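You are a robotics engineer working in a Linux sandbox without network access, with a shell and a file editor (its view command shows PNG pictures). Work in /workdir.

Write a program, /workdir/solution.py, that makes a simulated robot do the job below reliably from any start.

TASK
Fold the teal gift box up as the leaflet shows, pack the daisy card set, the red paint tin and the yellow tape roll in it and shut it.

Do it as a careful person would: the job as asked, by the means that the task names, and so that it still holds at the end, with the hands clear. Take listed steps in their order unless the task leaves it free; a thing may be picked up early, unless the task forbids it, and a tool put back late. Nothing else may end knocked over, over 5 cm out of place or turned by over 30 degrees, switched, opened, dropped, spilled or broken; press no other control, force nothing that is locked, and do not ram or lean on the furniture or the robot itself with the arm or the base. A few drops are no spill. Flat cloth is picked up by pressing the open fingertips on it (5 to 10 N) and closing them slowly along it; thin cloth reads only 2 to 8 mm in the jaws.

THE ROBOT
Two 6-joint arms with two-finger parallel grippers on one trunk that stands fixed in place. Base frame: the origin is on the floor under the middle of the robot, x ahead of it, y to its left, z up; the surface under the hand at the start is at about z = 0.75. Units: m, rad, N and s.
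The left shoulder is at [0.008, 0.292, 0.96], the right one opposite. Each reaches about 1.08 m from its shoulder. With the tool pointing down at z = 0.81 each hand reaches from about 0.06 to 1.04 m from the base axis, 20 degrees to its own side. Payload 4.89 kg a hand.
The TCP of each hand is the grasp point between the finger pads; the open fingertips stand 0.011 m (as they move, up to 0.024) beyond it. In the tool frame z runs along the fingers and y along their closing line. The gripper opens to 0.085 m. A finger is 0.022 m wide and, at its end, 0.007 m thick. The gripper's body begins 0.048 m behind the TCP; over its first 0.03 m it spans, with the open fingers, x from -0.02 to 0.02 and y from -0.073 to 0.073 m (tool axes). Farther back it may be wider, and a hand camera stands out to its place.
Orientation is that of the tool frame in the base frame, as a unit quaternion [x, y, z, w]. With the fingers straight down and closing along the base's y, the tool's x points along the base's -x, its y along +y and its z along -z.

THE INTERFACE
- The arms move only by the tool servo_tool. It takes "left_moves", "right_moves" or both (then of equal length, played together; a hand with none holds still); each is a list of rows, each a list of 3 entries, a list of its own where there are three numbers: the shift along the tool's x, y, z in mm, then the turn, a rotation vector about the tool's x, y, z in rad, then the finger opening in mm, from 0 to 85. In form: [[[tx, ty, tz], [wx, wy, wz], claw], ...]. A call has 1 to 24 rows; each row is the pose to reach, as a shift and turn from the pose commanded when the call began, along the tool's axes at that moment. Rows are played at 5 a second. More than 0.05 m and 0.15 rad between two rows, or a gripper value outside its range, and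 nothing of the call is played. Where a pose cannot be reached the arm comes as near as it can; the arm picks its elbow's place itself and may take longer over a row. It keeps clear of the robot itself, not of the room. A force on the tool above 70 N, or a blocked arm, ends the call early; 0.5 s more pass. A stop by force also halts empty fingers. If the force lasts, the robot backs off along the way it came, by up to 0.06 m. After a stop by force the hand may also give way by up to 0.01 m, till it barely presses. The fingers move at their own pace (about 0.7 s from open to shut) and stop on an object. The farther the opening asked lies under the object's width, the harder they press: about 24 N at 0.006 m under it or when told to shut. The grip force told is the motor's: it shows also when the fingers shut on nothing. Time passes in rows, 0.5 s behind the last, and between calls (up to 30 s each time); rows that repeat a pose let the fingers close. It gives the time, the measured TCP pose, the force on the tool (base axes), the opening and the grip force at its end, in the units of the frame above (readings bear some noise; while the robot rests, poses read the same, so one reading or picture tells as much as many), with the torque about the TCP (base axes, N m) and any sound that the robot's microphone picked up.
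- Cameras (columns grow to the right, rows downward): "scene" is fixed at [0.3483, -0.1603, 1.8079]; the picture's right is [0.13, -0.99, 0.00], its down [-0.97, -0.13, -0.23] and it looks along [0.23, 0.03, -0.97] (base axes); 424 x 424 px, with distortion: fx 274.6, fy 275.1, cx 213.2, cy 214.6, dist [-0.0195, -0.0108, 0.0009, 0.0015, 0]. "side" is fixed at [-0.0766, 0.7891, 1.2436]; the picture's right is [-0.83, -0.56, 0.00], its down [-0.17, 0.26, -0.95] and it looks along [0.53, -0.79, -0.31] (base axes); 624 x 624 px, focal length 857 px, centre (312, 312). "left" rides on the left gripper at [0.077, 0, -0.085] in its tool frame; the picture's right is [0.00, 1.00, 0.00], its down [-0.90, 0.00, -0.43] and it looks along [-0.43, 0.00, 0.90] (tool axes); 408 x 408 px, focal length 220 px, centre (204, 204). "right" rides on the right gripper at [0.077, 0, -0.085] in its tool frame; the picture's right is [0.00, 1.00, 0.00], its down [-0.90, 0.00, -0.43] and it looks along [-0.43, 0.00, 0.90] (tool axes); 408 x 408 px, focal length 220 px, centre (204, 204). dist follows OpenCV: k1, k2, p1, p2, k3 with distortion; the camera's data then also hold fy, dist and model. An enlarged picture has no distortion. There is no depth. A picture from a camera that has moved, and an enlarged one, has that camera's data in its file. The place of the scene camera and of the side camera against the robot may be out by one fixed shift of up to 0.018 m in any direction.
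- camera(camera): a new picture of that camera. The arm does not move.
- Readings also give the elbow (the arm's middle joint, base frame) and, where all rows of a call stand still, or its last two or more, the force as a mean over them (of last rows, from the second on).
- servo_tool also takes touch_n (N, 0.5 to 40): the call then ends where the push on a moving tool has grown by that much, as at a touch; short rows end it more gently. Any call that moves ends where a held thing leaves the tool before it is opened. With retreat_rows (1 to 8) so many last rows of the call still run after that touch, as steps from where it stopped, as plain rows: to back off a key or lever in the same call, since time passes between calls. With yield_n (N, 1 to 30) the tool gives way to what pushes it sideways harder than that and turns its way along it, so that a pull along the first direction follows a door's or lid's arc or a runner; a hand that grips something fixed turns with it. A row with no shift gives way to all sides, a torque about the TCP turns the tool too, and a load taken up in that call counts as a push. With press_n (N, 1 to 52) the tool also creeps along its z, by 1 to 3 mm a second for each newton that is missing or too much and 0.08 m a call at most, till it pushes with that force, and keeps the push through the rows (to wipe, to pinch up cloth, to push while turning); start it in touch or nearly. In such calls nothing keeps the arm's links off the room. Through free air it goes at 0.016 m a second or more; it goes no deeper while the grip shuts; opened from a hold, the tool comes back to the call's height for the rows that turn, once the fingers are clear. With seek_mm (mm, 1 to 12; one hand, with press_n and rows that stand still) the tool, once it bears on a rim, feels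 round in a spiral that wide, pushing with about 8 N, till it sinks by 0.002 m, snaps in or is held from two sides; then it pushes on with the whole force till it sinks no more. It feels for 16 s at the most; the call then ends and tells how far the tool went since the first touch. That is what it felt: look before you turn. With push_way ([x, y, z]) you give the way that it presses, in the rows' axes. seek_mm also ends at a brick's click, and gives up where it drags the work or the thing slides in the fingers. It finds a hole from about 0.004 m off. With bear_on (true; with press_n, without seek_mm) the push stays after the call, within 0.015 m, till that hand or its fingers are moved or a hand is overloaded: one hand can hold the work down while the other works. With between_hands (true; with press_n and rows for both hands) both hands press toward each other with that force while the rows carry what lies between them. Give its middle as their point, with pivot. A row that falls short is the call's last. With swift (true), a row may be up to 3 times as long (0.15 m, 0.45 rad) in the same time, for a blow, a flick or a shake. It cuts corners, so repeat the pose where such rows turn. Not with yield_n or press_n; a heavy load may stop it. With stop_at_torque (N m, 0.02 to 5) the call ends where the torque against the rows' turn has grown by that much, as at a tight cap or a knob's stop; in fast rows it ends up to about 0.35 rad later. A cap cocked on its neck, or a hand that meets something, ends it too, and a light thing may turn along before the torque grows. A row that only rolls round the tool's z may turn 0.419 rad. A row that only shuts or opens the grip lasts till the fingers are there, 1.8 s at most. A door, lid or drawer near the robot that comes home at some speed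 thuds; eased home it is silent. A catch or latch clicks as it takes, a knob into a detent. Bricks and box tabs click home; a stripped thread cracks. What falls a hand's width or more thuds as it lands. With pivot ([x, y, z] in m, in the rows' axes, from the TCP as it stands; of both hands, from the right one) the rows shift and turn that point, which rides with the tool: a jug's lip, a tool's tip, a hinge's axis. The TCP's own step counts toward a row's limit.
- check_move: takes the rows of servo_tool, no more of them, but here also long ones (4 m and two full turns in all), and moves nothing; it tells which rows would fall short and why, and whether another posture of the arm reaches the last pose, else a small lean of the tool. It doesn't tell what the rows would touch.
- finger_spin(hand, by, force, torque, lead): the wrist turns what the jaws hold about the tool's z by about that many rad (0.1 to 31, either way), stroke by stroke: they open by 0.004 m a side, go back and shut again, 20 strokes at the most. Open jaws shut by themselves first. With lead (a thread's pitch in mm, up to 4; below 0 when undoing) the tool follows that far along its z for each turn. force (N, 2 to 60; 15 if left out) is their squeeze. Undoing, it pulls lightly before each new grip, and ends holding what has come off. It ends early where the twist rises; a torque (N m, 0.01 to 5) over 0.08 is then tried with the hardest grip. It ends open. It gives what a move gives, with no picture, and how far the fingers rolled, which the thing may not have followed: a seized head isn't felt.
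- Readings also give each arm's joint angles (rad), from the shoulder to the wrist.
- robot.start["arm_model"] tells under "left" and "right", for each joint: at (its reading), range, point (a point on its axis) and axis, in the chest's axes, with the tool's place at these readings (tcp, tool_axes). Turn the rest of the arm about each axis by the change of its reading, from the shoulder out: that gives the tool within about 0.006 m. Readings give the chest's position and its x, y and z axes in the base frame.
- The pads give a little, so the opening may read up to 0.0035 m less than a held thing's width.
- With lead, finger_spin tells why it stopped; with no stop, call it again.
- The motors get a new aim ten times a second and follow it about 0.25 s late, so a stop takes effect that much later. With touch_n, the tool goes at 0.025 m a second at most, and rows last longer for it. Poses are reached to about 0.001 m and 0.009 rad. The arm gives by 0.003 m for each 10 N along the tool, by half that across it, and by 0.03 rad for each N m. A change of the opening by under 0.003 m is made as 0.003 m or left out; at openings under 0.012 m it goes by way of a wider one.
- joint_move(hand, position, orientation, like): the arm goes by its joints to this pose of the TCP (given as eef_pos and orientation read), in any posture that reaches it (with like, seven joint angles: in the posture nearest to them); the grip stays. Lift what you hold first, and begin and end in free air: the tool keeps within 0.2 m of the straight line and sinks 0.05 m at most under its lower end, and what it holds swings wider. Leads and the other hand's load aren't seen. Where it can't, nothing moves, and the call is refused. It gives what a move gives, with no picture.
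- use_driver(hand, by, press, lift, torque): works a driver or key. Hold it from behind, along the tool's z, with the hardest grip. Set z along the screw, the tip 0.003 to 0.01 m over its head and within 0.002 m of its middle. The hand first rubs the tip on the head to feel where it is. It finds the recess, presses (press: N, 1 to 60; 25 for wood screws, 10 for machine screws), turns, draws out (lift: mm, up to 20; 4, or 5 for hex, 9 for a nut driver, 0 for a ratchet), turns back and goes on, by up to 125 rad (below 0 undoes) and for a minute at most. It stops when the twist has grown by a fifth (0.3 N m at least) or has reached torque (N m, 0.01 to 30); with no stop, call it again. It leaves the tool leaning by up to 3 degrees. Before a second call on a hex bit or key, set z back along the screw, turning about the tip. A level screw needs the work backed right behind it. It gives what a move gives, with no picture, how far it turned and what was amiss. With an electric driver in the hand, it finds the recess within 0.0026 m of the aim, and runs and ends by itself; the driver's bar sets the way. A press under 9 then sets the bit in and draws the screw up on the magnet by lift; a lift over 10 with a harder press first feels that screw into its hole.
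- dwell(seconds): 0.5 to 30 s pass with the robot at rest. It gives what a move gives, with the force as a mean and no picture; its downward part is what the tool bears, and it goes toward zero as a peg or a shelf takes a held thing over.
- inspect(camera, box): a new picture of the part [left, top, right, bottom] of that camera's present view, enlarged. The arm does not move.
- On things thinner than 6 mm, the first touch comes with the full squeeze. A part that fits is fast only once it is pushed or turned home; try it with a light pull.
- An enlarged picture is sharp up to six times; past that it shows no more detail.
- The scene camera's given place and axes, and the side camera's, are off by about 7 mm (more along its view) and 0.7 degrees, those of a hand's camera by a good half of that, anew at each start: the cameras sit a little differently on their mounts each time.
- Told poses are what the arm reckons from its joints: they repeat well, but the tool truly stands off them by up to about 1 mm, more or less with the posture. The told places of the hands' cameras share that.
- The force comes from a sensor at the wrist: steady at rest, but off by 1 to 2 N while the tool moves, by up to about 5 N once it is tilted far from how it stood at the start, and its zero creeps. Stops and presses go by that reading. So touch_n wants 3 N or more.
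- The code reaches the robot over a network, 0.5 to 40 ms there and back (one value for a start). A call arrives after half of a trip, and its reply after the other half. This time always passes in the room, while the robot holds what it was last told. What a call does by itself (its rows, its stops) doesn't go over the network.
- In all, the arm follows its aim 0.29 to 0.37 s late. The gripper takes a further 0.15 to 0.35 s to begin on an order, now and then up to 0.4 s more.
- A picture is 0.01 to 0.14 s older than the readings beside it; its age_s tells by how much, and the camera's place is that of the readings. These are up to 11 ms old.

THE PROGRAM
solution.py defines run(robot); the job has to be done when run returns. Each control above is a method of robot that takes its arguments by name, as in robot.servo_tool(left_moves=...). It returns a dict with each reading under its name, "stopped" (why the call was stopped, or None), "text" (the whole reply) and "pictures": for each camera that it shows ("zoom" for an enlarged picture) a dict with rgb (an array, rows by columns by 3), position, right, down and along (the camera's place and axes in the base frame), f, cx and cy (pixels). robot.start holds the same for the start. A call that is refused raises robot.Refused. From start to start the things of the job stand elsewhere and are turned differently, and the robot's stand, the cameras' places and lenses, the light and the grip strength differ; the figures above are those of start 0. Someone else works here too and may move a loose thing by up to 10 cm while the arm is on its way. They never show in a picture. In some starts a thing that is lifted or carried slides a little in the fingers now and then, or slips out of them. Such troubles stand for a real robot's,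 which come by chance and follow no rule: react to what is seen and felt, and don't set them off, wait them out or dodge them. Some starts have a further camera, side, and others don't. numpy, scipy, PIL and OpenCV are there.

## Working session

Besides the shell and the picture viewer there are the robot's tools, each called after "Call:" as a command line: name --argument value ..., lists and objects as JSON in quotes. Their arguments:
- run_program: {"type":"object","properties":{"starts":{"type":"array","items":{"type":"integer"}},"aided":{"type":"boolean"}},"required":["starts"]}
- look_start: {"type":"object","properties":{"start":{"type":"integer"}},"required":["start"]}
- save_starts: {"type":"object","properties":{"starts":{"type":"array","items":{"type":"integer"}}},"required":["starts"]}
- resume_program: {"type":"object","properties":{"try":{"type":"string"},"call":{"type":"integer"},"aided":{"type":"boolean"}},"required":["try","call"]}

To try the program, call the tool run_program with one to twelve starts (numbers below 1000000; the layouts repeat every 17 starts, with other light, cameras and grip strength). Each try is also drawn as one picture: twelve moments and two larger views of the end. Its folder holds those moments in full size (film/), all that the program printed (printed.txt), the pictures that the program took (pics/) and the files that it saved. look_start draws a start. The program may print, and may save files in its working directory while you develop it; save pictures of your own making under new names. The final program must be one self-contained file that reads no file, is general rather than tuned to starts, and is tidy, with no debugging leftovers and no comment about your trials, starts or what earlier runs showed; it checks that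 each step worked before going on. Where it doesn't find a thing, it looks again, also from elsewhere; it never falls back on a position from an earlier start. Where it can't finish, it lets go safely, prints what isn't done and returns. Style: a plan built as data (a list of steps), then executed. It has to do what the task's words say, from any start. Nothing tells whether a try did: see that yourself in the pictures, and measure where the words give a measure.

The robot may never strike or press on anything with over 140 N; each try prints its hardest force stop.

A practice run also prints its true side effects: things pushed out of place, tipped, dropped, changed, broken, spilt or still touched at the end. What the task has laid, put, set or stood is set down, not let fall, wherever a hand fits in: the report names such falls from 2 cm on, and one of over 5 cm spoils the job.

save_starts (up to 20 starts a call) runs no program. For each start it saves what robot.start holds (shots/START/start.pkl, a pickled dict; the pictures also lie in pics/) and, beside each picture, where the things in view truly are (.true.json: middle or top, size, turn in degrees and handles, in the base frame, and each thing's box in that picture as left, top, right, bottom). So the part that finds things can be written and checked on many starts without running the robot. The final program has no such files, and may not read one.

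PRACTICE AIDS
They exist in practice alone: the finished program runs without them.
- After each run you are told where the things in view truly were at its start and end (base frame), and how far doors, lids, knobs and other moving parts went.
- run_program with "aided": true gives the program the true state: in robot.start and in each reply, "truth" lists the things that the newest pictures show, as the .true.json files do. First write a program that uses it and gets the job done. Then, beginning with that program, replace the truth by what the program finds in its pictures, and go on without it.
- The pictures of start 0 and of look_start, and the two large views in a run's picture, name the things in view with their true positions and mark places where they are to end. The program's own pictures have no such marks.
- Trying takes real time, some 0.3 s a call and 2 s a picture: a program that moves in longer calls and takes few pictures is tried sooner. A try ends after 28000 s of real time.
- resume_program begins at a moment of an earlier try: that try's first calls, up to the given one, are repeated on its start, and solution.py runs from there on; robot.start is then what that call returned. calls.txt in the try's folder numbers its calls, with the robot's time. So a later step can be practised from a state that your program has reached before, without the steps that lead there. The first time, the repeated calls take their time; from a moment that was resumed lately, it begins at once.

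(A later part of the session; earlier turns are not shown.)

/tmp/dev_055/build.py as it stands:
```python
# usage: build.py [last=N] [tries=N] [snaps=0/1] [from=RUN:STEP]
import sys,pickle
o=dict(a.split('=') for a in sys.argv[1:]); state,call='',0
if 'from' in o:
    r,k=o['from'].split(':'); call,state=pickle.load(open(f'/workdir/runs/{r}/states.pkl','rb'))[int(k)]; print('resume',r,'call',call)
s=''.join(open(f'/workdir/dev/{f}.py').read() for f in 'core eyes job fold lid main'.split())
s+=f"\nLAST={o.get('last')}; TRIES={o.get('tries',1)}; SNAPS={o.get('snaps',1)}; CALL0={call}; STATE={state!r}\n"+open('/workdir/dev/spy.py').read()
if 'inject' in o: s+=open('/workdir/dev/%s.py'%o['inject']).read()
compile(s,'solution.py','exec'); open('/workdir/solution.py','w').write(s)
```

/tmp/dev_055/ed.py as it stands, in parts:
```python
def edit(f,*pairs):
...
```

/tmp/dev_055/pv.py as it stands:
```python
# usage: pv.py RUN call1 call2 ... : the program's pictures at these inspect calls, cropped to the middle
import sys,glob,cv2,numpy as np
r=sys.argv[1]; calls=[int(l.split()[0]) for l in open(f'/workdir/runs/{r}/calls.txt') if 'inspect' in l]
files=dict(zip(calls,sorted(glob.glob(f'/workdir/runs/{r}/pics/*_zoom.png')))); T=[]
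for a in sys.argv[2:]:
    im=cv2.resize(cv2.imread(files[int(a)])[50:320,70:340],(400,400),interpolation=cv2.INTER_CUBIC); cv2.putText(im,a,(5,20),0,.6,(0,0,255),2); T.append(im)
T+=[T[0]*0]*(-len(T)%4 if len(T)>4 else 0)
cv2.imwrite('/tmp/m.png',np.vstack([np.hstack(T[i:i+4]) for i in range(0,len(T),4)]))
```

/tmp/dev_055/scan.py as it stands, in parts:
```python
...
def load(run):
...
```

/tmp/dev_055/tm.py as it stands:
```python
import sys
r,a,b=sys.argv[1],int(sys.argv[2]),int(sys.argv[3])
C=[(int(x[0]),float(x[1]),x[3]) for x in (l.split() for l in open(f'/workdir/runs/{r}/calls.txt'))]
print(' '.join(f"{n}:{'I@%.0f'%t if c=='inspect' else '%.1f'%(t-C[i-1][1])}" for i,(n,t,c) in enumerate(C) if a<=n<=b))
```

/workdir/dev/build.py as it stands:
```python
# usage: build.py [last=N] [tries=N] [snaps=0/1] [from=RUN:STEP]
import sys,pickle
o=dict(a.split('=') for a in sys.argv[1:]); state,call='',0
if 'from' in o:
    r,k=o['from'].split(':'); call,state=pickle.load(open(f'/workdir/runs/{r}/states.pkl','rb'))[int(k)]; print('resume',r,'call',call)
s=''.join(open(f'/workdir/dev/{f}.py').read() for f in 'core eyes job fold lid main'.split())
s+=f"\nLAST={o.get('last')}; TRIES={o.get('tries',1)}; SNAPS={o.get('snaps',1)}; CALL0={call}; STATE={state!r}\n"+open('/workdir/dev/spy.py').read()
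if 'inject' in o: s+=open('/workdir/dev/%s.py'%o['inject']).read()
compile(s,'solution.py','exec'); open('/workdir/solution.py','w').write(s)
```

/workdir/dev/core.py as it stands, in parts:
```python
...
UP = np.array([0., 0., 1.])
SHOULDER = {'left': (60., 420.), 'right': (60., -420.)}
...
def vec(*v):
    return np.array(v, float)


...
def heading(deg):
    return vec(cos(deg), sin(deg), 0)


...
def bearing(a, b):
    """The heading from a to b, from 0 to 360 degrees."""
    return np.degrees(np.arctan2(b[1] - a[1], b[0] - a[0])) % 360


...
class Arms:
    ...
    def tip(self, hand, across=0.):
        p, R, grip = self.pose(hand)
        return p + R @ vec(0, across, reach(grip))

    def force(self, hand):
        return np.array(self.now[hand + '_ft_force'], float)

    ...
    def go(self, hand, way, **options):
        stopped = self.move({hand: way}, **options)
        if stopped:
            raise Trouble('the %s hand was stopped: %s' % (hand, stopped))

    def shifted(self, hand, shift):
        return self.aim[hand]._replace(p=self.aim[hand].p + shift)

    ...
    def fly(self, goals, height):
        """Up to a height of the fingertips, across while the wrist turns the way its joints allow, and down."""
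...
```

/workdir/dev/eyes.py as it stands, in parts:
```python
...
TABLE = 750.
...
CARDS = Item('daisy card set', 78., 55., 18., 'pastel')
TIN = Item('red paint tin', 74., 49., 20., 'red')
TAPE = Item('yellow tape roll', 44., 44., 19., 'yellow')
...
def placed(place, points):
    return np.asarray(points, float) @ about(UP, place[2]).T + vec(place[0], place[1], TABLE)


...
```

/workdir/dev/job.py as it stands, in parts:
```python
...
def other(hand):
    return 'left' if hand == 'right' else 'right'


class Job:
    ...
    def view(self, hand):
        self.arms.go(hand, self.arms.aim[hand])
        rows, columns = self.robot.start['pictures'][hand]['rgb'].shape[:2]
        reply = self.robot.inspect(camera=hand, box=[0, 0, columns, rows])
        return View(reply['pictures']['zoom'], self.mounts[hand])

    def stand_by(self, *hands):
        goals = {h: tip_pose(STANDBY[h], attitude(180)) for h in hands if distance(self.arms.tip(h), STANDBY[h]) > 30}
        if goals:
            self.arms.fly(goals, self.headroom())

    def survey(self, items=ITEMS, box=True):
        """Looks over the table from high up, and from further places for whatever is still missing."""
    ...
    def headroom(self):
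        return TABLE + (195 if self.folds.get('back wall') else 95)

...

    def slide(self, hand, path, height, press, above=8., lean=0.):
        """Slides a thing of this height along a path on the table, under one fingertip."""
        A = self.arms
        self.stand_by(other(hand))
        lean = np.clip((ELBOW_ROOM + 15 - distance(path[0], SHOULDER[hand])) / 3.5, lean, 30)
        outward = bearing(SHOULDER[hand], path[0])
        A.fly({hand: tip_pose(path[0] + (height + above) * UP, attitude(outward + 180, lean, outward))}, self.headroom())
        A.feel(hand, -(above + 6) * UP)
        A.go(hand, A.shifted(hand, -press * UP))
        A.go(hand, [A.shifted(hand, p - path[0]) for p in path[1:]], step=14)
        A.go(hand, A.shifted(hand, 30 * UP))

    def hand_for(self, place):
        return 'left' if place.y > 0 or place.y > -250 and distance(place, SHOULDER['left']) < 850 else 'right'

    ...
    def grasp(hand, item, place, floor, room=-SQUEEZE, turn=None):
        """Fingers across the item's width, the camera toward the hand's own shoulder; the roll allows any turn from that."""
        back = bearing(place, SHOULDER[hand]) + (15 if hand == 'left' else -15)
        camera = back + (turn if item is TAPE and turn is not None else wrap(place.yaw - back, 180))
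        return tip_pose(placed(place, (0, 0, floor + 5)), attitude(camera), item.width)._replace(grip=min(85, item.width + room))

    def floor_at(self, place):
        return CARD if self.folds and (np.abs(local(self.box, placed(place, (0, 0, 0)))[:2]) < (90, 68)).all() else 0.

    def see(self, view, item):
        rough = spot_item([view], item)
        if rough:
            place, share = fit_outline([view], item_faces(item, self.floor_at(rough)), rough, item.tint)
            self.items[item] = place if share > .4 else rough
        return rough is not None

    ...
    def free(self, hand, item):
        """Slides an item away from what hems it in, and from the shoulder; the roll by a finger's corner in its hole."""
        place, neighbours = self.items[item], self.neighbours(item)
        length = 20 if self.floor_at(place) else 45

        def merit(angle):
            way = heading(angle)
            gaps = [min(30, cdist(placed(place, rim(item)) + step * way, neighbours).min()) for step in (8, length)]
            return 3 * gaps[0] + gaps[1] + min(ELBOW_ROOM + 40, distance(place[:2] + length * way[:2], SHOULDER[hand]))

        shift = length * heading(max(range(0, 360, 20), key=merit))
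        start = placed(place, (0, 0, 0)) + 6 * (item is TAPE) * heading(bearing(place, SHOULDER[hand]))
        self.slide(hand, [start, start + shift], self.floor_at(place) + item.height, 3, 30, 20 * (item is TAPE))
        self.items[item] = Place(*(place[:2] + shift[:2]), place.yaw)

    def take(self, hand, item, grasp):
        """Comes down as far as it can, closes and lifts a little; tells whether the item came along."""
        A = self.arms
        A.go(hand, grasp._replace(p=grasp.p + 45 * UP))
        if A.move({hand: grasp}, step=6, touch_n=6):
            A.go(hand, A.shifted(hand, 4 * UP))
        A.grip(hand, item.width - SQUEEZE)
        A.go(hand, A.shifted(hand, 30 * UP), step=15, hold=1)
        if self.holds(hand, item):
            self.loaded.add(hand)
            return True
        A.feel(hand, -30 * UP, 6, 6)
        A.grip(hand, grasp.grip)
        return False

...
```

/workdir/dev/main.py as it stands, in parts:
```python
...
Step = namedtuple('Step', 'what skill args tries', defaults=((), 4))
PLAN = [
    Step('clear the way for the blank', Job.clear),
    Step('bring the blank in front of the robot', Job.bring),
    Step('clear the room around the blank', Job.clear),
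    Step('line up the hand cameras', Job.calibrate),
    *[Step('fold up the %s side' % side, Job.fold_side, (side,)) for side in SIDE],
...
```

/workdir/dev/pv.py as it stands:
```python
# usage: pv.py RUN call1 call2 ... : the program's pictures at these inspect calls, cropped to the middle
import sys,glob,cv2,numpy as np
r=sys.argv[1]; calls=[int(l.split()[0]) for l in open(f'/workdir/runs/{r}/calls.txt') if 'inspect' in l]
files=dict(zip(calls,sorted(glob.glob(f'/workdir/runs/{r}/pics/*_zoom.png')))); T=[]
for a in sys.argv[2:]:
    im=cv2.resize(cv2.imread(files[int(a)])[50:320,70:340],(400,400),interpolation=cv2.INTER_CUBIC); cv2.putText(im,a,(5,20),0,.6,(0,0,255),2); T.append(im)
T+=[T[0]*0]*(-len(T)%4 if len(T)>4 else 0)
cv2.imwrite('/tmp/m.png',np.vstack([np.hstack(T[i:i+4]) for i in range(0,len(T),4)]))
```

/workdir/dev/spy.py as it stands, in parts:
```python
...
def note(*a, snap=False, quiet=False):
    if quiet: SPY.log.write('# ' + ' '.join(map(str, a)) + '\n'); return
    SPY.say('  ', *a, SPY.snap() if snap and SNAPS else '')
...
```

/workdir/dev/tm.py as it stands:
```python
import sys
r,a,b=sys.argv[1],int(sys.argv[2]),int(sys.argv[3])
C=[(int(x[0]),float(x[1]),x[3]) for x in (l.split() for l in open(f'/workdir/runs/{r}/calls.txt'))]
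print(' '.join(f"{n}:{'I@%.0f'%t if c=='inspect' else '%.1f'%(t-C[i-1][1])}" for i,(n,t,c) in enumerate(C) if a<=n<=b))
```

```bash
cd /workdir; grep -v 'servo_tool$\|inspect$' runs/059_start2014/calls.txt | head; ls runs/059_start2014 runs/059_start2014/film; cat runs/059_start2014/printed.txt; python3 dev/tm.py 059_start2014 2 397
```

```text
runs/059_start2014:
calls.txt
film
film.png
pics
printed.txt
solution.py

runs/059_start2014/film:
00_0s.png
01_41s.png
02_65s.png
03_105s.png
04_136s.png
05_196s.png
06_247s.png
07_343s.png
08_425s.png
09_598s.png
10_705s.png
11_818s.png
2:0.8 3:I@5 4:0.9 5:I@6 6:4.1 7:4.4 8:0.8 9:I@15 10:1.6 11:2.3 12:2.0 13:1.2 14:2.1 15:4.4 16:0.8 17:2.5 18:2.0 19:1.4 20:2.6 21:3.8 22:0.8 23:I@42 24:2.1 25:2.4 26:2.2 27:1.2 28:3.8 29:0.8 30:2.5 31:1.8 32:1.4 33:4.2 34:0.8 35:0.8 36:0.8 37:I@67 38:0.9 39:I@68 40:4.0 41:0.8 42:0.8 43:I@74 44:0.9 45:I@74 46:4.3 47:5.5 48:1.2 49:1.7 50:0.8 51:5.0 52:0.8 53:3.4 54:0.8 55:0.8 56:I@99 57:4.1 58:1.7 59:1.8 60:4.8 61:0.8 62:4.7 63:5.1 64:0.9 65:I@123 66:4.0 67:1.7 68:1.7 69:1.2 70:0.8 71:4.0 72:4.0 73:0.8 74:I@141 75:3.9 76:0.8 77:I@146 78:0.8 79:I@146 80:4.1 81:0.8 82:I@151 83:0.8 84:I@152 85:4.4 86:3.2 87:0.8 88:I@161 89:5.4 90:1.4 91:0.8 92:I@168 93:2.6 94:0.8 95:I@172 96:4.5 97:3.8 98:0.8 99:I@181 100:5.4 101:1.4 102:0.8 103:I@188 104:2.7 105:0.8 106:I@192 107:4.4 108:3.9 109:0.7 110:I@201 111:3.1 112:1.9 113:1.6 114:1.6 115:3.8 116:0.8 117:I@214 118:2.8 119:0.8 120:2.6 121:2.4 122:1.2 123:2.0 124:5.3 125:3.2 126:3.4 127:0.8 128:0.8 129:I@239 130:2.9 131:2.6 132:2.4 133:1.4 134:2.0 135:5.8 136:3.3 137:2.6 138:0.8 139:I@263 140:2.7 141:1.2 142:5.2 143:2.2 144:2.6 145:0.8 146:I@277 147:2.7 148:1.2 149:5.2 150:2.2 151:2.6 152:0.8 153:I@292 154:2.1 155:0.8 156:I@295 157:3.1 158:1.8 159:1.6 160:1.6 161:1.4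 162:1.0 163:3.6 164:0.8 165:I@310 166:2.7 167:0.8 168:1.2 169:5.2 170:1.0 171:2.2 172:2.6 173:0.8 174:I@326 175:2.7 176:1.2 177:5.2 178:2.2 179:2.6 180:0.8 181:I@341 182:2.0 183:0.8 184:I@344 185:2.4 186:1.0 187:5.8 188:2.2 189:1.6 190:1.4 191:1.6 192:2.2 193:3.2 194:1.8 195:1.6 196:1.6 197:0.8 198:3.2 199:3.8 200:3.2 201:2.4 202:3.1 203:1.4 204:3.8 205:0.8 206:I@393 207:4.6 208:5.0 209:1.9 210:0.8 211:2.4 212:1.8 213:2.8 214:1.4 215:1.0 216:3.0 217:2.4 218:1.5 219:1.7 220:1.8 221:2.0 222:1.8 223:1.4 224:1.0 225:3.8 226:0.8 227:4.6 228:0.8 229:0.8 230:I@442 231:4.3 232:2.2 233:1.2 234:2.2 235:4.0 236:0.8 237:I@457 238:2.1 239:0.8 240:I@460 241:4.3 242:2.0 243:1.4 244:1.6 245:1.2 246:2.0 247:4.6 248:1.9 249:2.2 250:1.6 251:5.9 252:3.4 253:4.4 254:0.8 255:0.8 256:I@498 257:4.9 258:2.4 259:2.2 260:4.0 261:2.2 262:2.0 263:1.2 264:5.4 265:4.2 266:2.0 267:8.0 268:4.0 269:4.0 270:2.4 271:2.2 272:4.1 273:2.2 274:1.8 275:1.2 276:5.4 277:4.2 278:2.0 279:8.0 280:4.0 281:3.8 282:2.4 283:2.0 284:4.0 285:2.2 286:1.8 287:1.2 288:3.2 289:1.4 290:0.8 291:1.0 292:5.2 293:0.8 294:0.8 295:I@612 296:2.7 297:2.3 298:2.3 299:1.1 300:3.9 301:0.8 302:2.6 303:3.8 304:1.0 305:2.5 306:1.8 307:1.4 308:5.0 309:0.8 310:4.6 311:0.8 312:I@650 313:4.2 314:0.8 315:I@655 316:1.5 317:2.4 318:2.4 319:1.2 320:2.6 321:3.2 322:0.9 323:2.6 324:1.0 325:2.5 326:2.0 327:1.5 328:4.4 329:0.8 330:I@684 331:3.9 332:0.8 333:2.8 334:0.8 335:I@692 336:3.5 337:4.3 338:0.8 339:2.5 340:2.4 341:0.8 342:3.0 343:2.3 344:3.0 345:0.8 346:I@715 347:2.5 348:0.8 349:I@719 350:1.5 351:2.4 352:2.2 353:1.2 354:3.2 355:0.8 356:2.6 357:5.0 358:1.0 359:2.6 360:2.0 361:1.4 362:5.0 363:0.8 364:3.8 365:0.8 366:I@755 367:2.1 368:0.8 369:I@758 370:2.2 371:0.8 372:I@761 373:4.9 374:4.0 375:2.1 376:1.6 377:1.6 378:5.0 379:1.4 380:1.0 381:1.6 382:2.2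 383:1.6 384:2.0 385:3.6 386:2.6 387:1.5 388:0.8 389:2.8 390:4.4 391:3.2 392:0.8 393:I@810 394:4.0 395:0.9 396:I@814 397:3.8
```

View /workdir/runs/059_start2014/film.png

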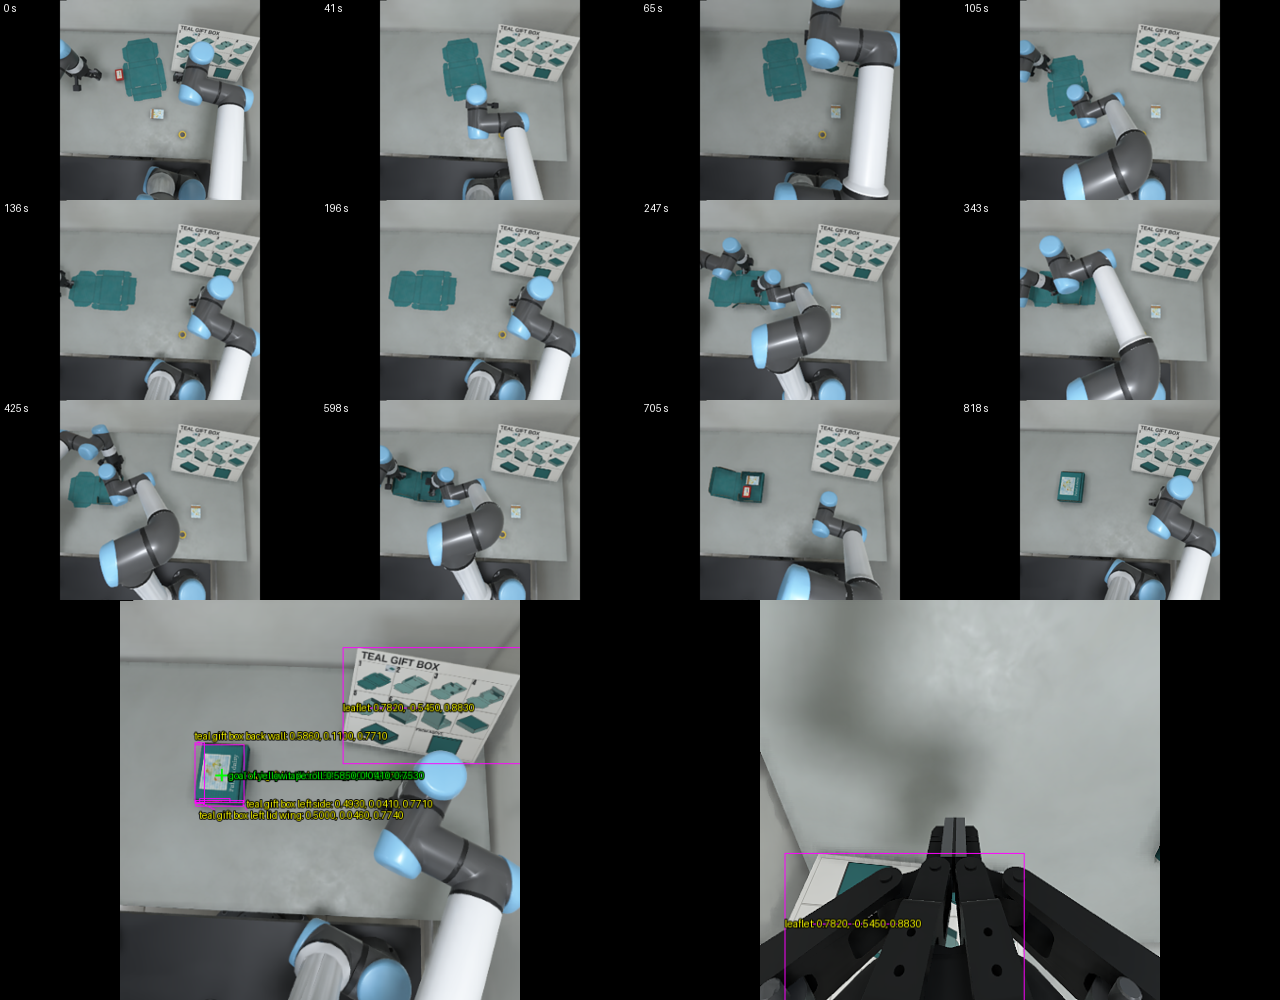

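```bash
cd /workdir; python3 dev/pv.py 059_start2014 335 346 349; cat > solution.py <<'E'
import numpy as np
def run(robot):
    print(robot.start['text'][:1500])
    for c in ('side','scene','right'):
        try: robot.camera(camera=c)
        except robot.Refused: pass
E
```

```text
(no output)
```

View /tmp/m.png

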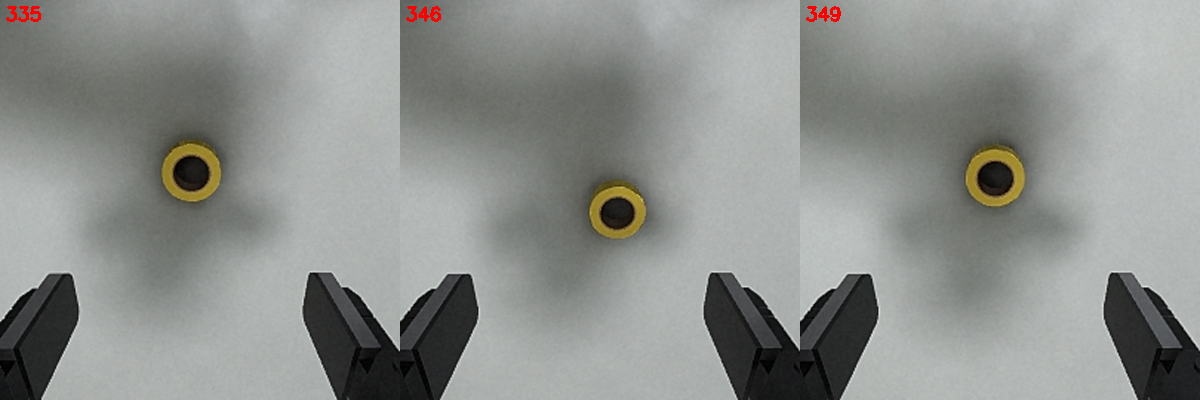

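Call:
resume_program --try "059_start2014" --call 339 --aided true

```text
start 2014: the program ran to its end; ended at 703 s after 3 calls; force stops 1, the hardest at 206 N; side effects: gift tape is still touched; picture: runs/060_start2014/film.png
truly, at the start (base frame, m): teal gift box middle [0.67, -0.156, 0.751], turned -78.0 degrees; daisy card set middle [0.43, -0.248, 0.759], turned 90.0 degrees; teal gift box inside top [0.671, -0.155, 0.753], turned -78.0 degrees; red paint tin middle [0.669, 0.002, 0.76], turned 12.0 degrees; yellow tape roll middle [0.315, -0.401, 0.759], turned 11.0 degrees; teal gift box left front ear middle [0.559, -0.067, 0.751], turned to 0.0 degrees (shut 90.0, open 0.0); teal gift box left side middle [0.646, -0.047, 0.751], turned to 0.0 degrees (shut 90.0, open 0.0); teal gift box right front ear middle [0.606, -0.282, 0.751], turned to 0.0 degrees (shut 90.0, open 0.0); teal gift box left back ear middle [0.732, -0.029, 0.751], turned to 0.0 degrees (shut 90.0, open 0.0); leaflet middle [0.782, -0.545, 0.883], turned -98.0 degrees; teal gift box right side middle [0.693, -0.264, 0.751], turned to 0.0 degrees (shut 90.0, open 0.0); teal gift box inner wall middle [0.54, -0.184, 0.751], turned to 0.0 degrees (shut 90.0, open 0.0); teal gift box wall top middle [0.562, -0.179, 0.751], turned to -0.0 degrees (shut 90.0, open 0.0); teal gift box front wall middle [0.583, -0.174, 0.751], turned to -0.0 degrees (shut 90.0, open 0.0); teal gift box left lid wing middle [0.818, -0.02, 0.751], turned to 0.0 degrees (shut 90.0, open 0.0); teal gift box right back ear middle [0.779, -0.245, 0.751], turned to 0.0 degrees (shut 90.0, open 0.0)
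truly, at the end (base frame, m): teal gift box middle [0.584, 0.042, 0.751], turned -1.0 degrees; daisy card set middle [0.628, 0.039, 0.762], turned 89.0 degrees; teal gift box inside top [0.584, 0.044, 0.753], turned -1.0 degrees; red paint tin middle [0.553, 0.068, 0.763], turned -1.0 degrees; yellow tape roll middle [0.349, -0.392, 0.763], turned 21.0 degrees; teal gift box lid flap middle [0.588, 0.241, 0.871], turned to 48.7 degrees (shut 90.0, open 0.0); teal gift box left lid wing middle [0.503, 0.185, 0.828], turned to 100.6 degrees (shut 90.0, open 0.0); teal gift box lid middle [0.587, 0.191, 0.816], turned to 0.5 degrees (shut 90.0, open 0.0); teal gift box right lid wing middle [0.672, 0.182, 0.828], turned to 99.7 degrees (shut 90.0, open 0.0); teal gift box left back ear middle [0.516, 0.111, 0.77], turned to 84.5 degrees (shut 90.0, open 0.0); teal gift box back wall middle [0.586, 0.126, 0.763], turned to 38.6 degrees (shut 90.0, open 0.0); teal gift box left front ear middle [0.515, -0.023, 0.771], turned to 89.5 degrees (shut 90.0, open 0.0); teal gift box right back ear middle [0.656, 0.109, 0.771], turned to 83.6 degrees (shut 90.0, open 0.0); teal gift box front wall middle [0.583, -0.027, 0.771], turned to 89.2 degrees (shut 90.0, open 0.0); leaflet middle [0.782, -0.545, 0.883], turned -98.0 degrees; teal gift box wall top middle [0.583, -0.024, 0.79], turned to 86.8 degrees (shut 90.0, open 0.0)
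truly, parts that move: teal gift box left front ear turns from 90 (shut) to 0 (open) degrees: 0 at the start, -78.9 to 154.8 on the way, 89.5 at the end; teal gift box left side turns from 90 (shut) to 0 (open) degrees: 0 at the start, 0 to 161.5 on the way, 89.6 at the end; teal gift box right front ear turns from 90 (shut) to 0 (open) degrees: 0 at the start, -78.7 to 155.3 on the way, 89.5 at the end; teal gift box left back ear turns from 90 (shut) to 0 (open) degrees: 0 at the start, -78.9 to 156.2 on the way, 84.5 at the end; teal gift box right side turns from 90 (shut) to 0 (open) degrees: 0 at the start, 0 to 160.8 on the way, 88.8 at the end; teal gift box inner wall turns from 90 (shut) to 0 (open) degrees: 0 at the start, 0 to 122.8 on the way, 92.1 at the end; teal gift box wall top turns from 90 (shut) to 0 (open) degrees: -0 at the start, -0.1 to 93.8 on the way, 86.8 at the end; teal gift box front wall turns from 90 (shut) to 0 (open) degrees: -0 at the start, -0 to 90.7 on the way, 89.2 at the end
t: 703.0
left_eef_pos: [0.4995, 0.4203, 0.9938]
left_orientation: [-0.002, 1.0, -0.003, -0.001]
left_ft_force: [0.3, -0.1, 0.2]
left_ft_torque: [0.02, 0.07, -0.01]
left_gripper_width: 0.0
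left_grip_force: 18.6
left_joint angles: [-0.312, -0.105, 0.0, 2.058, 1.95, 1.566, -0.309]
left_elbow: [0.0202, 0.4002, 1.3828]
right_eef_pos: [0.3672, -0.3996, 0.7948]
right_orientation: [-0.036, 0.985, -0.004, -0.168]
right_ft_force: [1.1, 2.6, 11.9]
right_ft_torque: [0.16, -0.07, -0.01]
right_gripper_width: 0.0
right_grip_force: 19.9
right_joint angles: [-0.288, 0.126, 0.0, 2.433, 2.239, 1.684, -0.344]
right_elbow: [0.1131, -0.428, 1.382]
right joints allow a turn about the tool's z of: [3.316, -2.618]
chest position: [-0.0003, 0.0002, 0.96]
chest axes: [[1.0, 0.0, 0.0001], [0.0, 1.0, -0.0002], [-0.0001, 0.0002, 1.0]]
stops so far: 1, the hardest at 206 N
stopped in row 4 (right hand): the force on the tool passed its limit at 206 N (the readings are from after the stop); the commanded pose is now the measured one
```

```bash
cd /workdir; cp dev/solution_059.py solution.py; ls runs/060_start2014/pics | tail; python3 - <<'E'
import glob,cv2,json,numpy as np
T=[]
for c in ('side','scene','right'):
    F=sorted(glob.glob(f'/workdir/runs/060_start2014/pics/*_{c}.png'))
    if not F: continue
    f=F[-1]; d=json.load(open(f[:-3]+'json')); im=cv2.imread(f)
    p=np.array([.349,-.392,.765])-d['position']; z=p@d['along']; u,v=d['cx']+d['f']*(p@d['right'])/z,d['cy']+d['f']*(p@d['down'])/z
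    k=int(max(20,d['f']*.07/z)); print(f,u,v,k); im=cv2.copyMakeBorder(im,500,500,500,500,0)
    u,v=np.clip([u,v],-300,900).astype(int)+500
    T.append(cv2.resize(im[v-k:v+k,u-k:u+k],(450,450),interpolation=cv2.INTER_CUBIC))
cv2.imwrite('/tmp/m.png',np.hstack(T))
E
grep -n -B3 -A12 'see yellow' runs/054_start8/notes.txt | cut -c1-150 | head -40
```

```text
389_side.json
389_side.png
390_scene.json
390_scene.png
391_right.json
391_right.png
/workdir/runs/060_start2014/pics/389_side.png 437.7824940814445 341.6465131537015 38
/workdir/runs/060_start2014/pics/390_scene.png 253.35907274976108 272.89776314852145 25
/workdir/runs/060_start2014/pics/391_right.png 216.86561731955155 223.2875126856718 111
1-[324 0s] STEP 21 pack the yellow tape roll
2:[328 681s]    see yellow True [ 314.4 -401.7    0. ] err[ -0.6  -0.7 -11. ] 
3:[337 698s]    see yellow True [ 354.6 -402.3    0. ] err[-1.4 -0.3 -7. ] 
4-[345 716s]    set -0.0 43.2 18.0 
5-[352 730s]    share left 84 
6-[352 730s]    located [582.   41.7  -0.6] BW=39 IW=92 L=2 LBE=84 LF=48 LLW=101 LS=89 RBE=84 RLW=101 RS=89 WT=87 err[-0.2 -0.6  0.2] 
7:[352 730s]    see yellow True [619.   17.1 -90. ] err[  0.    1.1 -17. ] 
8-[352 730s] STEP 22 see that all three lie in the box
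9-[355 733s]    share left 83 
10-[355 733s]    located [582.   41.6  -0.6] BW=39 IW=92 L=2 LBE=84 LF=48 LLW=101 LS=89 RBE=84 RLW=101 RS=89 WT=87 err[-0.2 -0.6  0.3] 
11-[355 733s]    see pastel True [539.5  40.7 -90.4] err[-0.5  0.7  0.6] 
12-[355 733s]    see red True [617.4  69.2  -0.5] err[-0.6  1.2  0.5] 
13:[355 733s]    see yellow True [619.1  17.2 -90. ] err[  0.1   1.2 -17. ] 
14-[355 733s] STEP 23 shut the lid
15-[358 736s]    share left 85 
16-[358 736s]    located [582.1  41.7  -0.6] BW=39 IW=92 L=2 LBE=84 LF=48 LLW=101 LS=89 RBE=84 RLW=101 RS=89 WT=87 err[-0.1 -0.5  0.3] 
17-[370 762s]    162 [-0.4  0.2  2.4] BW=91 FW=89 IW=92 L=66 LBE=90 LF=48 LLW=101 RBE=90 RFE=90 RLW=101 WT=87 err[-0.   5.3  0.2]
18-[373 766s]    tucked [-0.5  2.6  2. ] [ 3.  -5.  -0.2] BW=90 FW=89 IW=92 L=67 LBE=90 LF=84 LFE=90 LLW=101 RBE=90 RFE=90 WT=87 err[-0.3  4.6 -0.2]
19-[375 770s]    172 [-2.5  4.8  7.8] [ 3.2 -4.5 -1.4] BW=88 FW=89 IW=92 L=79 LBE=89 LF=77 LFE=90 LLW=101 RBE=89 RFE=90 WT=87 err[-0.3  4.6 -0.2]
20-[376 771s]    TEXT stopped in row 4 (left hand): the held thing left the tool; the commanded pose is now the measured one
21-[379 774s]    home [-1.4  0.8  9. ] [-0.2 13.3 42.8] BW=91 FW=89 IW=92 L=85 LBE=90 LF=35 LFE=90 LLW=101 RBE=90 RLW=101 WT=87 err[-0.3 10.  -0.2]
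22-[385 788s]    share left 40 
23-[385 788s]    located [537.4  34.2  -1.4] BW=52 IW=92 L=48 LBE=86 LF=38 LLW=101 LS=89 RBE=86 RLW=101 RS=89 WT=87 err[-45.    2.   -1.1] 
24-[388 794s]    gap 100.0 
25-[388 794s]    amiss its check failed 
```

View /tmp/m.png

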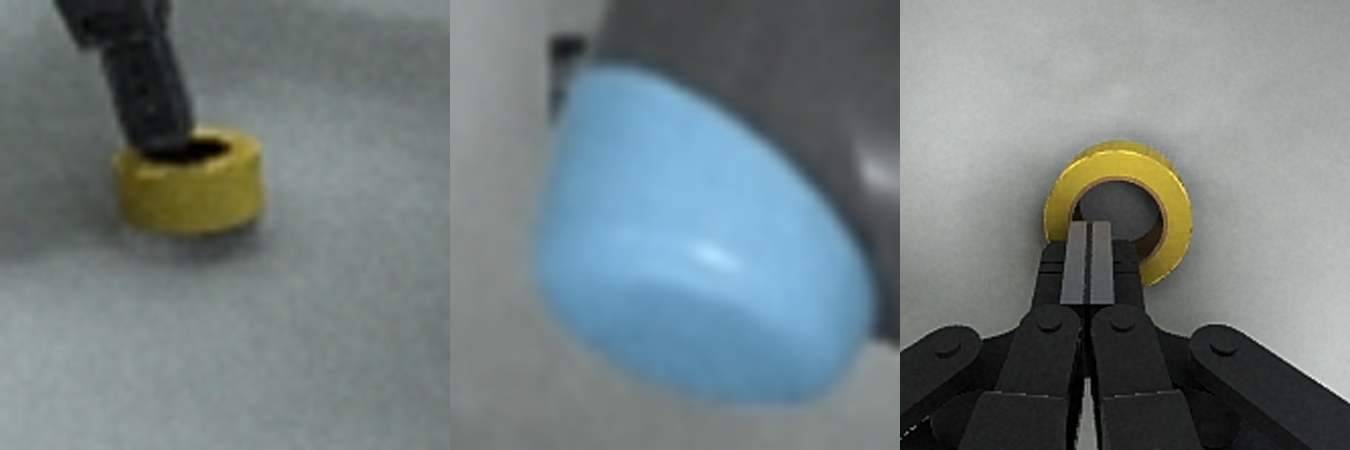

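```bash
cd /workdir; python3 - <<'E'
import sys; sys.path.insert(0,'dev'); from ed import edit
edit('job',
('''    def slide(self, hand, path, height, press, above=8., lean=0.):
        """Slides a thing of this height along a path on the table, under one fingertip."""''',
'''    def slide(self, hand, path, height, press, above=8., lean=0., **guard):
        """Slides a thing of this height along a path on the table, with a fingertip `press` mm below its first touch."""'''),
("        A.go(hand, [A.shifted(hand, p - path[0]) for p in path[1:]], step=14)\n",
 "        A.move({hand: [A.shifted(hand, p - path[0]) for p in path[1:]]}, step=14, **guard)\n"),
('''        """Slides an item away from what hems it in, and from the shoulder; the roll by a finger's corner in its hole."""
''','''        """Slides an item away from what hems it in, and from the shoulder.

        The roll would tip and wedge under a pressing finger, so it is drawn by a finger's corner that hangs in its hole."""
'''),
("""        start = placed(place, (0, 0, 0)) + 6 * (item is TAPE) * heading(bearing(place, SHOULDER[hand]))
        self.slide(hand, [start, start + shift], self.floor_at(place) + item.height, 3, 30, 20 * (item is TAPE))
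""","""        inward, press, lean = (6, -2, 20) if item is TAPE else (0, 3, 0)
        start = placed(place, (0, 0, 0)) + inward * heading(bearing(place, SHOULDER[hand]))
        self.slide(hand, [start, start + shift], self.floor_at(place) + item.height, press, 30, lean, touch_n=12)
"""),
("grasp._replace(p=grasp.p + 45 * UP)","grasp._replace(p=grasp.p + 70 * UP)"))
E
cat > dev/inj4.py <<'E'

def trial(J):
    A=J.arms; J.survey(); mv=A.move
    def move(ways, **o):
        r=mv(ways, **o); h=list(ways)[0]
        if o.get('touch_n') in (3.5,12): note('feel' if o['touch_n']<4 else 'slid', A.tip(h)[2]-TABLE, A.force(h), r and r[:60])
        return r
    A.move=move
    def look(hand,item):
        p=J.items[item]; J.stand_by(other(hand)); A.fly({hand: J.grasp(hand,item,p._replace(x=max(p.x,320)),140,85,0)}, J.headroom()); J.see(J.view(hand),item)
    for item,n in ((TAPE,3),(TIN,1),(CARDS,1)):
        hand=J.hand_for(J.items[item]); look(hand,item)
        for k in range(n):
            a=vec(*J.items[item][:2]); J.free(hand,item); want=vec(*J.items[item][:2])-a; look(hand,item); note('MOVED', item.tint, want, vec(*J.items[item][:2])-a)
        if item is TAPE:
            for ang in (90,180,270,135):
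                p=J.items[item]; s=placed(p,(0,0,0))+6*heading(bearing(p,SHOULDER[hand])); J.slide(hand,[s,s+30*heading(ang)],19,-2,30,20,touch_n=12); look(hand,item); note('MOVED',ang,vec(*J.items[item][:2])-p[:2])
    return True
PLAN[:]=[Step('trial',trial)]
E
python3 dev/build.py tries=1 snaps=0 inject=inj4
```

```text
(no output)
```

Call:
run_program --starts '[2014,25,8]' --aided true

```text
start 2014: the program ran to its end; ended at 161 s after 91 calls; force stops 0; side effects: none; picture: runs/061_start2014/film.png
truly, at the start (base frame, m): teal gift box middle [0.67, -0.156, 0.751], turned -78.0 degrees; daisy card set middle [0.43, -0.248, 0.759], turned 90.0 degrees; teal gift box inside top [0.671, -0.155, 0.753], turned -78.0 degrees; red paint tin middle [0.669, 0.002, 0.76], turned 12.0 degrees; yellow tape roll middle [0.315, -0.401, 0.759], turned 11.0 degrees; teal gift box left front ear middle [0.559, -0.067, 0.751], turned to 0.0 degrees (shut 90.0, open 0.0); teal gift box left side middle [0.646, -0.047, 0.751], turned to 0.0 degrees (shut 90.0, open 0.0); teal gift box right front ear middle [0.606, -0.282, 0.751], turned to 0.0 degrees (shut 90.0, open 0.0); teal gift box left back ear middle [0.732, -0.029, 0.751], turned to 0.0 degrees (shut 90.0, open 0.0); leaflet middle [0.782, -0.545, 0.883], turned -98.0 degrees; teal gift box right side middle [0.693, -0.264, 0.751], turned to 0.0 degrees (shut 90.0, open 0.0); teal gift box inner wall middle [0.54, -0.184, 0.751], turned to 0.0 degrees (shut 90.0, open 0.0); teal gift box wall top middle [0.562, -0.179, 0.751], turned to -0.0 degrees (shut 90.0, open 0.0); teal gift box front wall middle [0.583, -0.174, 0.751], turned to -0.0 degrees (shut 90.0, open 0.0);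 teal gift box left lid wing middle [0.818, -0.02, 0.751], turned to 0.0 degrees (shut 90.0, open 0.0); teal gift box right back ear middle [0.779, -0.245, 0.751], turned to 0.0 degrees (shut 90.0, open 0.0)
truly, at the end (base frame, m): teal gift box middle [0.673, -0.162, 0.752], turned -79.0 degrees; daisy card set middle [0.475, -0.248, 0.759], turned 90.0 degrees; teal gift box inside top [0.675, -0.162, 0.753], turned -79.0 degrees; red paint tin middle [0.714, 0.002, 0.76], turned 12.0 degrees; yellow tape roll middle [0.375, -0.393, 0.759], turned 4.0 degrees; teal gift box inner wall middle [0.543, -0.189, 0.751], turned to 0.0 degrees (shut 90.0, open 0.0); teal gift box wall top middle [0.565, -0.185, 0.751], turned to 0.0 degrees (shut 90.0, open 0.0); teal gift box front wall middle [0.587, -0.18, 0.752], turned to 0.0 degrees (shut 90.0, open 0.0); teal gift box right front ear middle [0.608, -0.288, 0.752], turned to 0.0 degrees (shut 90.0, open 0.0); teal gift box left front ear middle [0.564, -0.072, 0.752], turned to 0.0 degrees (shut 90.0, open 0.0); teal gift box right side middle [0.695, -0.271, 0.752], turned to -0.0 degrees (shut 90.0, open 0.0); teal gift box left side middle [0.651, -0.054, 0.752], turned to -0.0 degrees (shut 90.0, open 0.0); teal gift box back wall middle [0.76, -0.145, 0.752], turned to -0.0 degrees (shut 90.0, open 0.0); teal gift box right back ear middle [0.781, -0.253, 0.752], turned to 0.0 degrees (shut 90.0, open 0.0); teal gift box left back ear middle [0.737, -0.037, 0.752], turned to 0.0 degrees (shut 90.0, open 0.0); teal gift box lid middle [0.841, -0.128, 0.751], turned to 0.0 degrees (shut 90.0, open 0.0)
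truly, parts that move: teal gift box left front ear turns from 90 (shut) to 0 (open) degrees: 0 at the start, 0 to 0 on the way, 0 at the end; teal gift box left side turns from 90 (shut) to 0 (open) degrees: 0 at the start, 0 to 0 on the way, -0 at the end; teal gift box right front ear turns from 90 (shut) to 0 (open) degrees: 0 at the start, 0 to 0 on the way, 0 at the end; teal gift box left back ear turns from 90 (shut) to 0 (open) degrees: 0 at the start, 0 to 0 on the way, 0 at the end; teal gift box right side turns from 90 (shut) to 0 (open) degrees: 0 at the start, 0 to 0 on the way, -0 at the end; teal gift box inner wall turns from 90 (shut) to 0 (open) degrees: 0 at the start, 0 to 0 on the way, 0 at the end; teal gift box wall top turns from 90 (shut) to 0 (open) degrees: -0 at the start, -0 to -0 on the way, 0 at the end; teal gift box front wall turns from 90 (shut) to 0 (open) degrees: -0 at the start, -0 to -0 on the way, 0 at the end

start 25: the program ran to its end; ended at 162 s after 90 calls; force stops 0; side effects: none; picture: runs/061_start25/film.png
truly, at the start (base frame, m): teal gift box middle [0.67, -0.156, 0.751], turned -78.0 degrees; daisy card set middle [0.43, -0.248, 0.759], turned 90.0 degrees; teal gift box inside top [0.671, -0.155, 0.753], turned -78.0 degrees; red paint tin middle [0.669, 0.002, 0.76], turned 12.0 degrees; yellow tape roll middle [0.315, -0.401, 0.759], turned 11.0 degrees; leaflet middle [0.782, -0.545, 0.883], turned -98.0 degrees; teal gift box left front ear middle [0.559, -0.067, 0.751], turned to 0.0 degrees (shut 90.0, open 0.0); teal gift box left side middle [0.646, -0.047, 0.751], turned to 0.0 degrees (shut 90.0, open 0.0); teal gift box left back ear middle [0.732, -0.029, 0.751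], turned to 0.0 degrees (shut 90.0, open 0.0); teal gift box right front ear middle [0.606, -0.282, 0.751], turned to 0.0 degrees (shut 90.0, open 0.0); teal gift box front wall middle [0.583, -0.174, 0.751], turned to -0.0 degrees (shut 90.0, open 0.0); teal gift box wall top middle [0.562, -0.179, 0.751], turned to -0.0 degrees (shut 90.0, open 0.0); teal gift box inner wall middle [0.54, -0.184, 0.751], turned to 0.0 degrees (shut 90.0, open 0.0); teal gift box right side middle [0.693, -0.264, 0.751], turned to 0.0 degrees (shut 90.0, open 0.0); teal gift box left lid wing middle [0.818, -0.02, 0.751], turned to 0.0 degrees (shut 90.0, open 0.0); teal gift box back wall middle [0.756, -0.137, 0.751], turned to -0.0 degrees (shut 90.0, open 0.0)
truly, at the end (base frame, m): teal gift box middle [0.673, -0.162, 0.752], turned -79.0 degrees; daisy card set middle [0.472, -0.233, 0.759], turned 90.0 degrees; teal gift box inside top [0.675, -0.162, 0.753], turned -79.0 degrees; red paint tin middle [0.713, 0.002, 0.76], turned 12.0 degrees; yellow tape roll middle [0.437, -0.34, 0.759], turned -1.0 degrees; teal gift box inner wall middle [0.543, -0.188, 0.751], turned to 0.0 degrees (shut 90.0, open 0.0); teal gift box wall top middle [0.565, -0.184, 0.751], turned to 0.0 degrees (shut 90.0, open 0.0); teal gift box front wall middle [0.587, -0.18, 0.752], turned to 0.0 degrees (shut 90.0, open 0.0); teal gift box right front ear middle [0.608, -0.288, 0.752], turned to 0.0 degrees (shut 90.0, open 0.0); teal gift box left front ear middle [0.564, -0.072, 0.752], turned to 0.0 degrees (shut 90.0, open 0.0); teal gift box right side middle [0.695, -0.271, 0.752], turned to -0.0 degrees (shut 90.0, open 0.0); teal gift box left side middle [0.651, -0.054, 0.752], turned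 to -0.0 degrees (shut 90.0, open 0.0); teal gift box back wall middle [0.76, -0.145, 0.752], turned to -0.0 degrees (shut 90.0, open 0.0); teal gift box right back ear middle [0.781, -0.253, 0.752], turned to 0.0 degrees (shut 90.0, open 0.0); teal gift box left back ear middle [0.737, -0.037, 0.752], turned to 0.0 degrees (shut 90.0, open 0.0); teal gift box lid middle [0.841, -0.129, 0.751], turned to 0.0 degrees (shut 90.0, open 0.0)
truly, parts that move: teal gift box left front ear turns from 90 (shut) to 0 (open) degrees: 0 at the start, 0 to 0 on the way, 0 at the end; teal gift box left side turns from 90 (shut) to 0 (open) degrees: 0 at the start, 0 to 0 on the way, -0 at the end; teal gift box left back ear turns from 90 (shut) to 0 (open) degrees: 0 at the start, 0 to 0 on the way, 0 at the end; teal gift box right front ear turns from 90 (shut) to 0 (open) degrees: 0 at the start, 0 to 0 on the way, 0 at the end; teal gift box front wall turns from 90 (shut) to 0 (open) degrees: -0 at the start, -0 to -0 on the way, 0 at the end; teal gift box wall top turns from 90 (shut) to 0 (open) degrees: -0 at the start, -0 to -0 on the way, 0 at the end; teal gift box inner wall turns from 90 (shut) to 0 (open) degrees: 0 at the start, 0 to 0 on the way, 0 at the end; teal gift box right side turns from 90 (shut) to 0 (open) degrees: 0 at the start, 0 to 0 on the way, -0 at the end

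start 8: the program ran to its end; ended at 161 s after 88 calls; force stops 0; side effects: none; picture: runs/061_start8/film.png
truly, at the start (base frame, m): teal gift box middle [0.67, -0.156, 0.751], turned -78.0 degrees; daisy card set middle [0.43, -0.248, 0.759], turned 90.0 degrees; teal gift box inside top [0.671, -0.155, 0.753], turned -78.0 degrees; red paint tin middle [0.669, 0.002, 0.76], turned 12.0 degrees; yellow tape roll middle [0.315, -0.401, 0.759], turned 11.0 degrees; teal gift box left side middle [0.646, -0.047, 0.751], turned to 0.0 degrees (shut 90.0, open 0.0); teal gift box left back ear middle [0.732, -0.029, 0.751], turned to 0.0 degrees (shut 90.0, open 0.0); teal gift box left front ear middle [0.559, -0.067, 0.751], turned to 0.0 degrees (shut 90.0, open 0.0); teal gift box left lid wing middle [0.818, -0.02, 0.751], turned to 0.0 degrees (shut 90.0, open 0.0); teal gift box back wall middle [0.756, -0.137, 0.751], turned to -0.0 degrees (shut 90.0, open 0.0); teal gift box front wall middle [0.583, -0.174, 0.751], turned to -0.0 degrees (shut 90.0, open 0.0); teal gift box wall top middle [0.562, -0.179, 0.751], turned to -0.0 degrees (shut 90.0, open 0.0); teal gift box inner wall middle [0.54, -0.184, 0.751], turned to 0.0 degrees (shut 90.0, open 0.0); teal gift box lid middle [0.837, -0.119, 0.751], turned to 0.0 degrees (shut 90.0, open 0.0); teal gift box right front ear middle [0.606, -0.282, 0.751], turned to 0.0 degrees (shut 90.0, open 0.0); teal gift box lid flap middle [0.914, -0.102, 0.751], turned to 0.0 degrees (shut 90.0, open 0.0)
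truly, at the end (base frame, m): teal gift box middle [0.673, -0.162, 0.752], turned -79.0 degrees; daisy card set middle [0.475, -0.248, 0.759], turned 90.0 degrees; teal gift box inside top [0.675, -0.162, 0.753], turned -79.0 degrees; red paint tin middle [0.714, 0.002, 0.76], turned 12.0 degrees; yellow tape roll middle [0.399, -0.386, 0.759], turned 6.0 degrees; teal gift box inner wall middle [0.543, -0.189, 0.751], turned to 0.0 degrees (shut 90.0, open 0.0); teal gift box wall top middle [0.565, -0.184, 0.752], turned to 0.0 degrees (shut 90.0, open 0.0); teal gift box front wall middle [0.587, -0.18, 0.752], turned to 0.0 degrees (shut 90.0, open 0.0); teal gift box right front ear middle [0.608, -0.288, 0.752], turned to 0.0 degrees (shut 90.0, open 0.0); teal gift box left front ear middle [0.564, -0.072, 0.752], turned to 0.0 degrees (shut 90.0, open 0.0); teal gift box right side middle [0.695, -0.271, 0.752], turned to 0.0 degrees (shut 90.0, open 0.0); teal gift box left side middle [0.651, -0.054, 0.752], turned to -0.0 degrees (shut 90.0, open 0.0); teal gift box back wall middle [0.76, -0.145, 0.752], turned to -0.0 degrees (shut 90.0, open 0.0); teal gift box right back ear middle [0.781, -0.253, 0.752], turned to 0.0 degrees (shut 90.0, open 0.0); teal gift box left back ear middle [0.737, -0.037, 0.752], turned to 0.0 degrees (shut 90.0, open 0.0); leaflet middle [0.782, -0.545, 0.883], turned -98.0 degrees
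truly, parts that move: teal gift box left side turns from 90 (shut) to 0 (open) degrees: 0 at the start, 0 to 0 on the way, -0 at the end; teal gift box left back ear turns from 90 (shut) to 0 (open) degrees: 0 at the start, 0 to 0 on the way, 0 at the end; teal gift box left front ear turns from 90 (shut) to 0 (open) degrees: 0 at the start, 0 to 0 on the way, 0 at the end; teal gift box left lid wing turns from 90 (shut) to 0 (open) degrees: 0 at the start, 0 to 0 on the way, 0 at the end; teal gift box back wall turns from 90 (shut) to 0 (open) degrees: -0 at the start, -0 to -0 on the way, -0 at the end; teal gift box front wall turns from 90 (shut) to 0 (open) degrees: -0 at the start, -0 to -0 on the way, 0 at the end; teal gift box wall top turns from 90 (shut) to 0 (open) degrees: -0 at the start, -0 to -0 on the way, 0 at the end; teal gift box inner wall turns from 90 (shut) to 0 (open) degrees: 0 at the start, 0 to 0 on the way, 0 at the end
```

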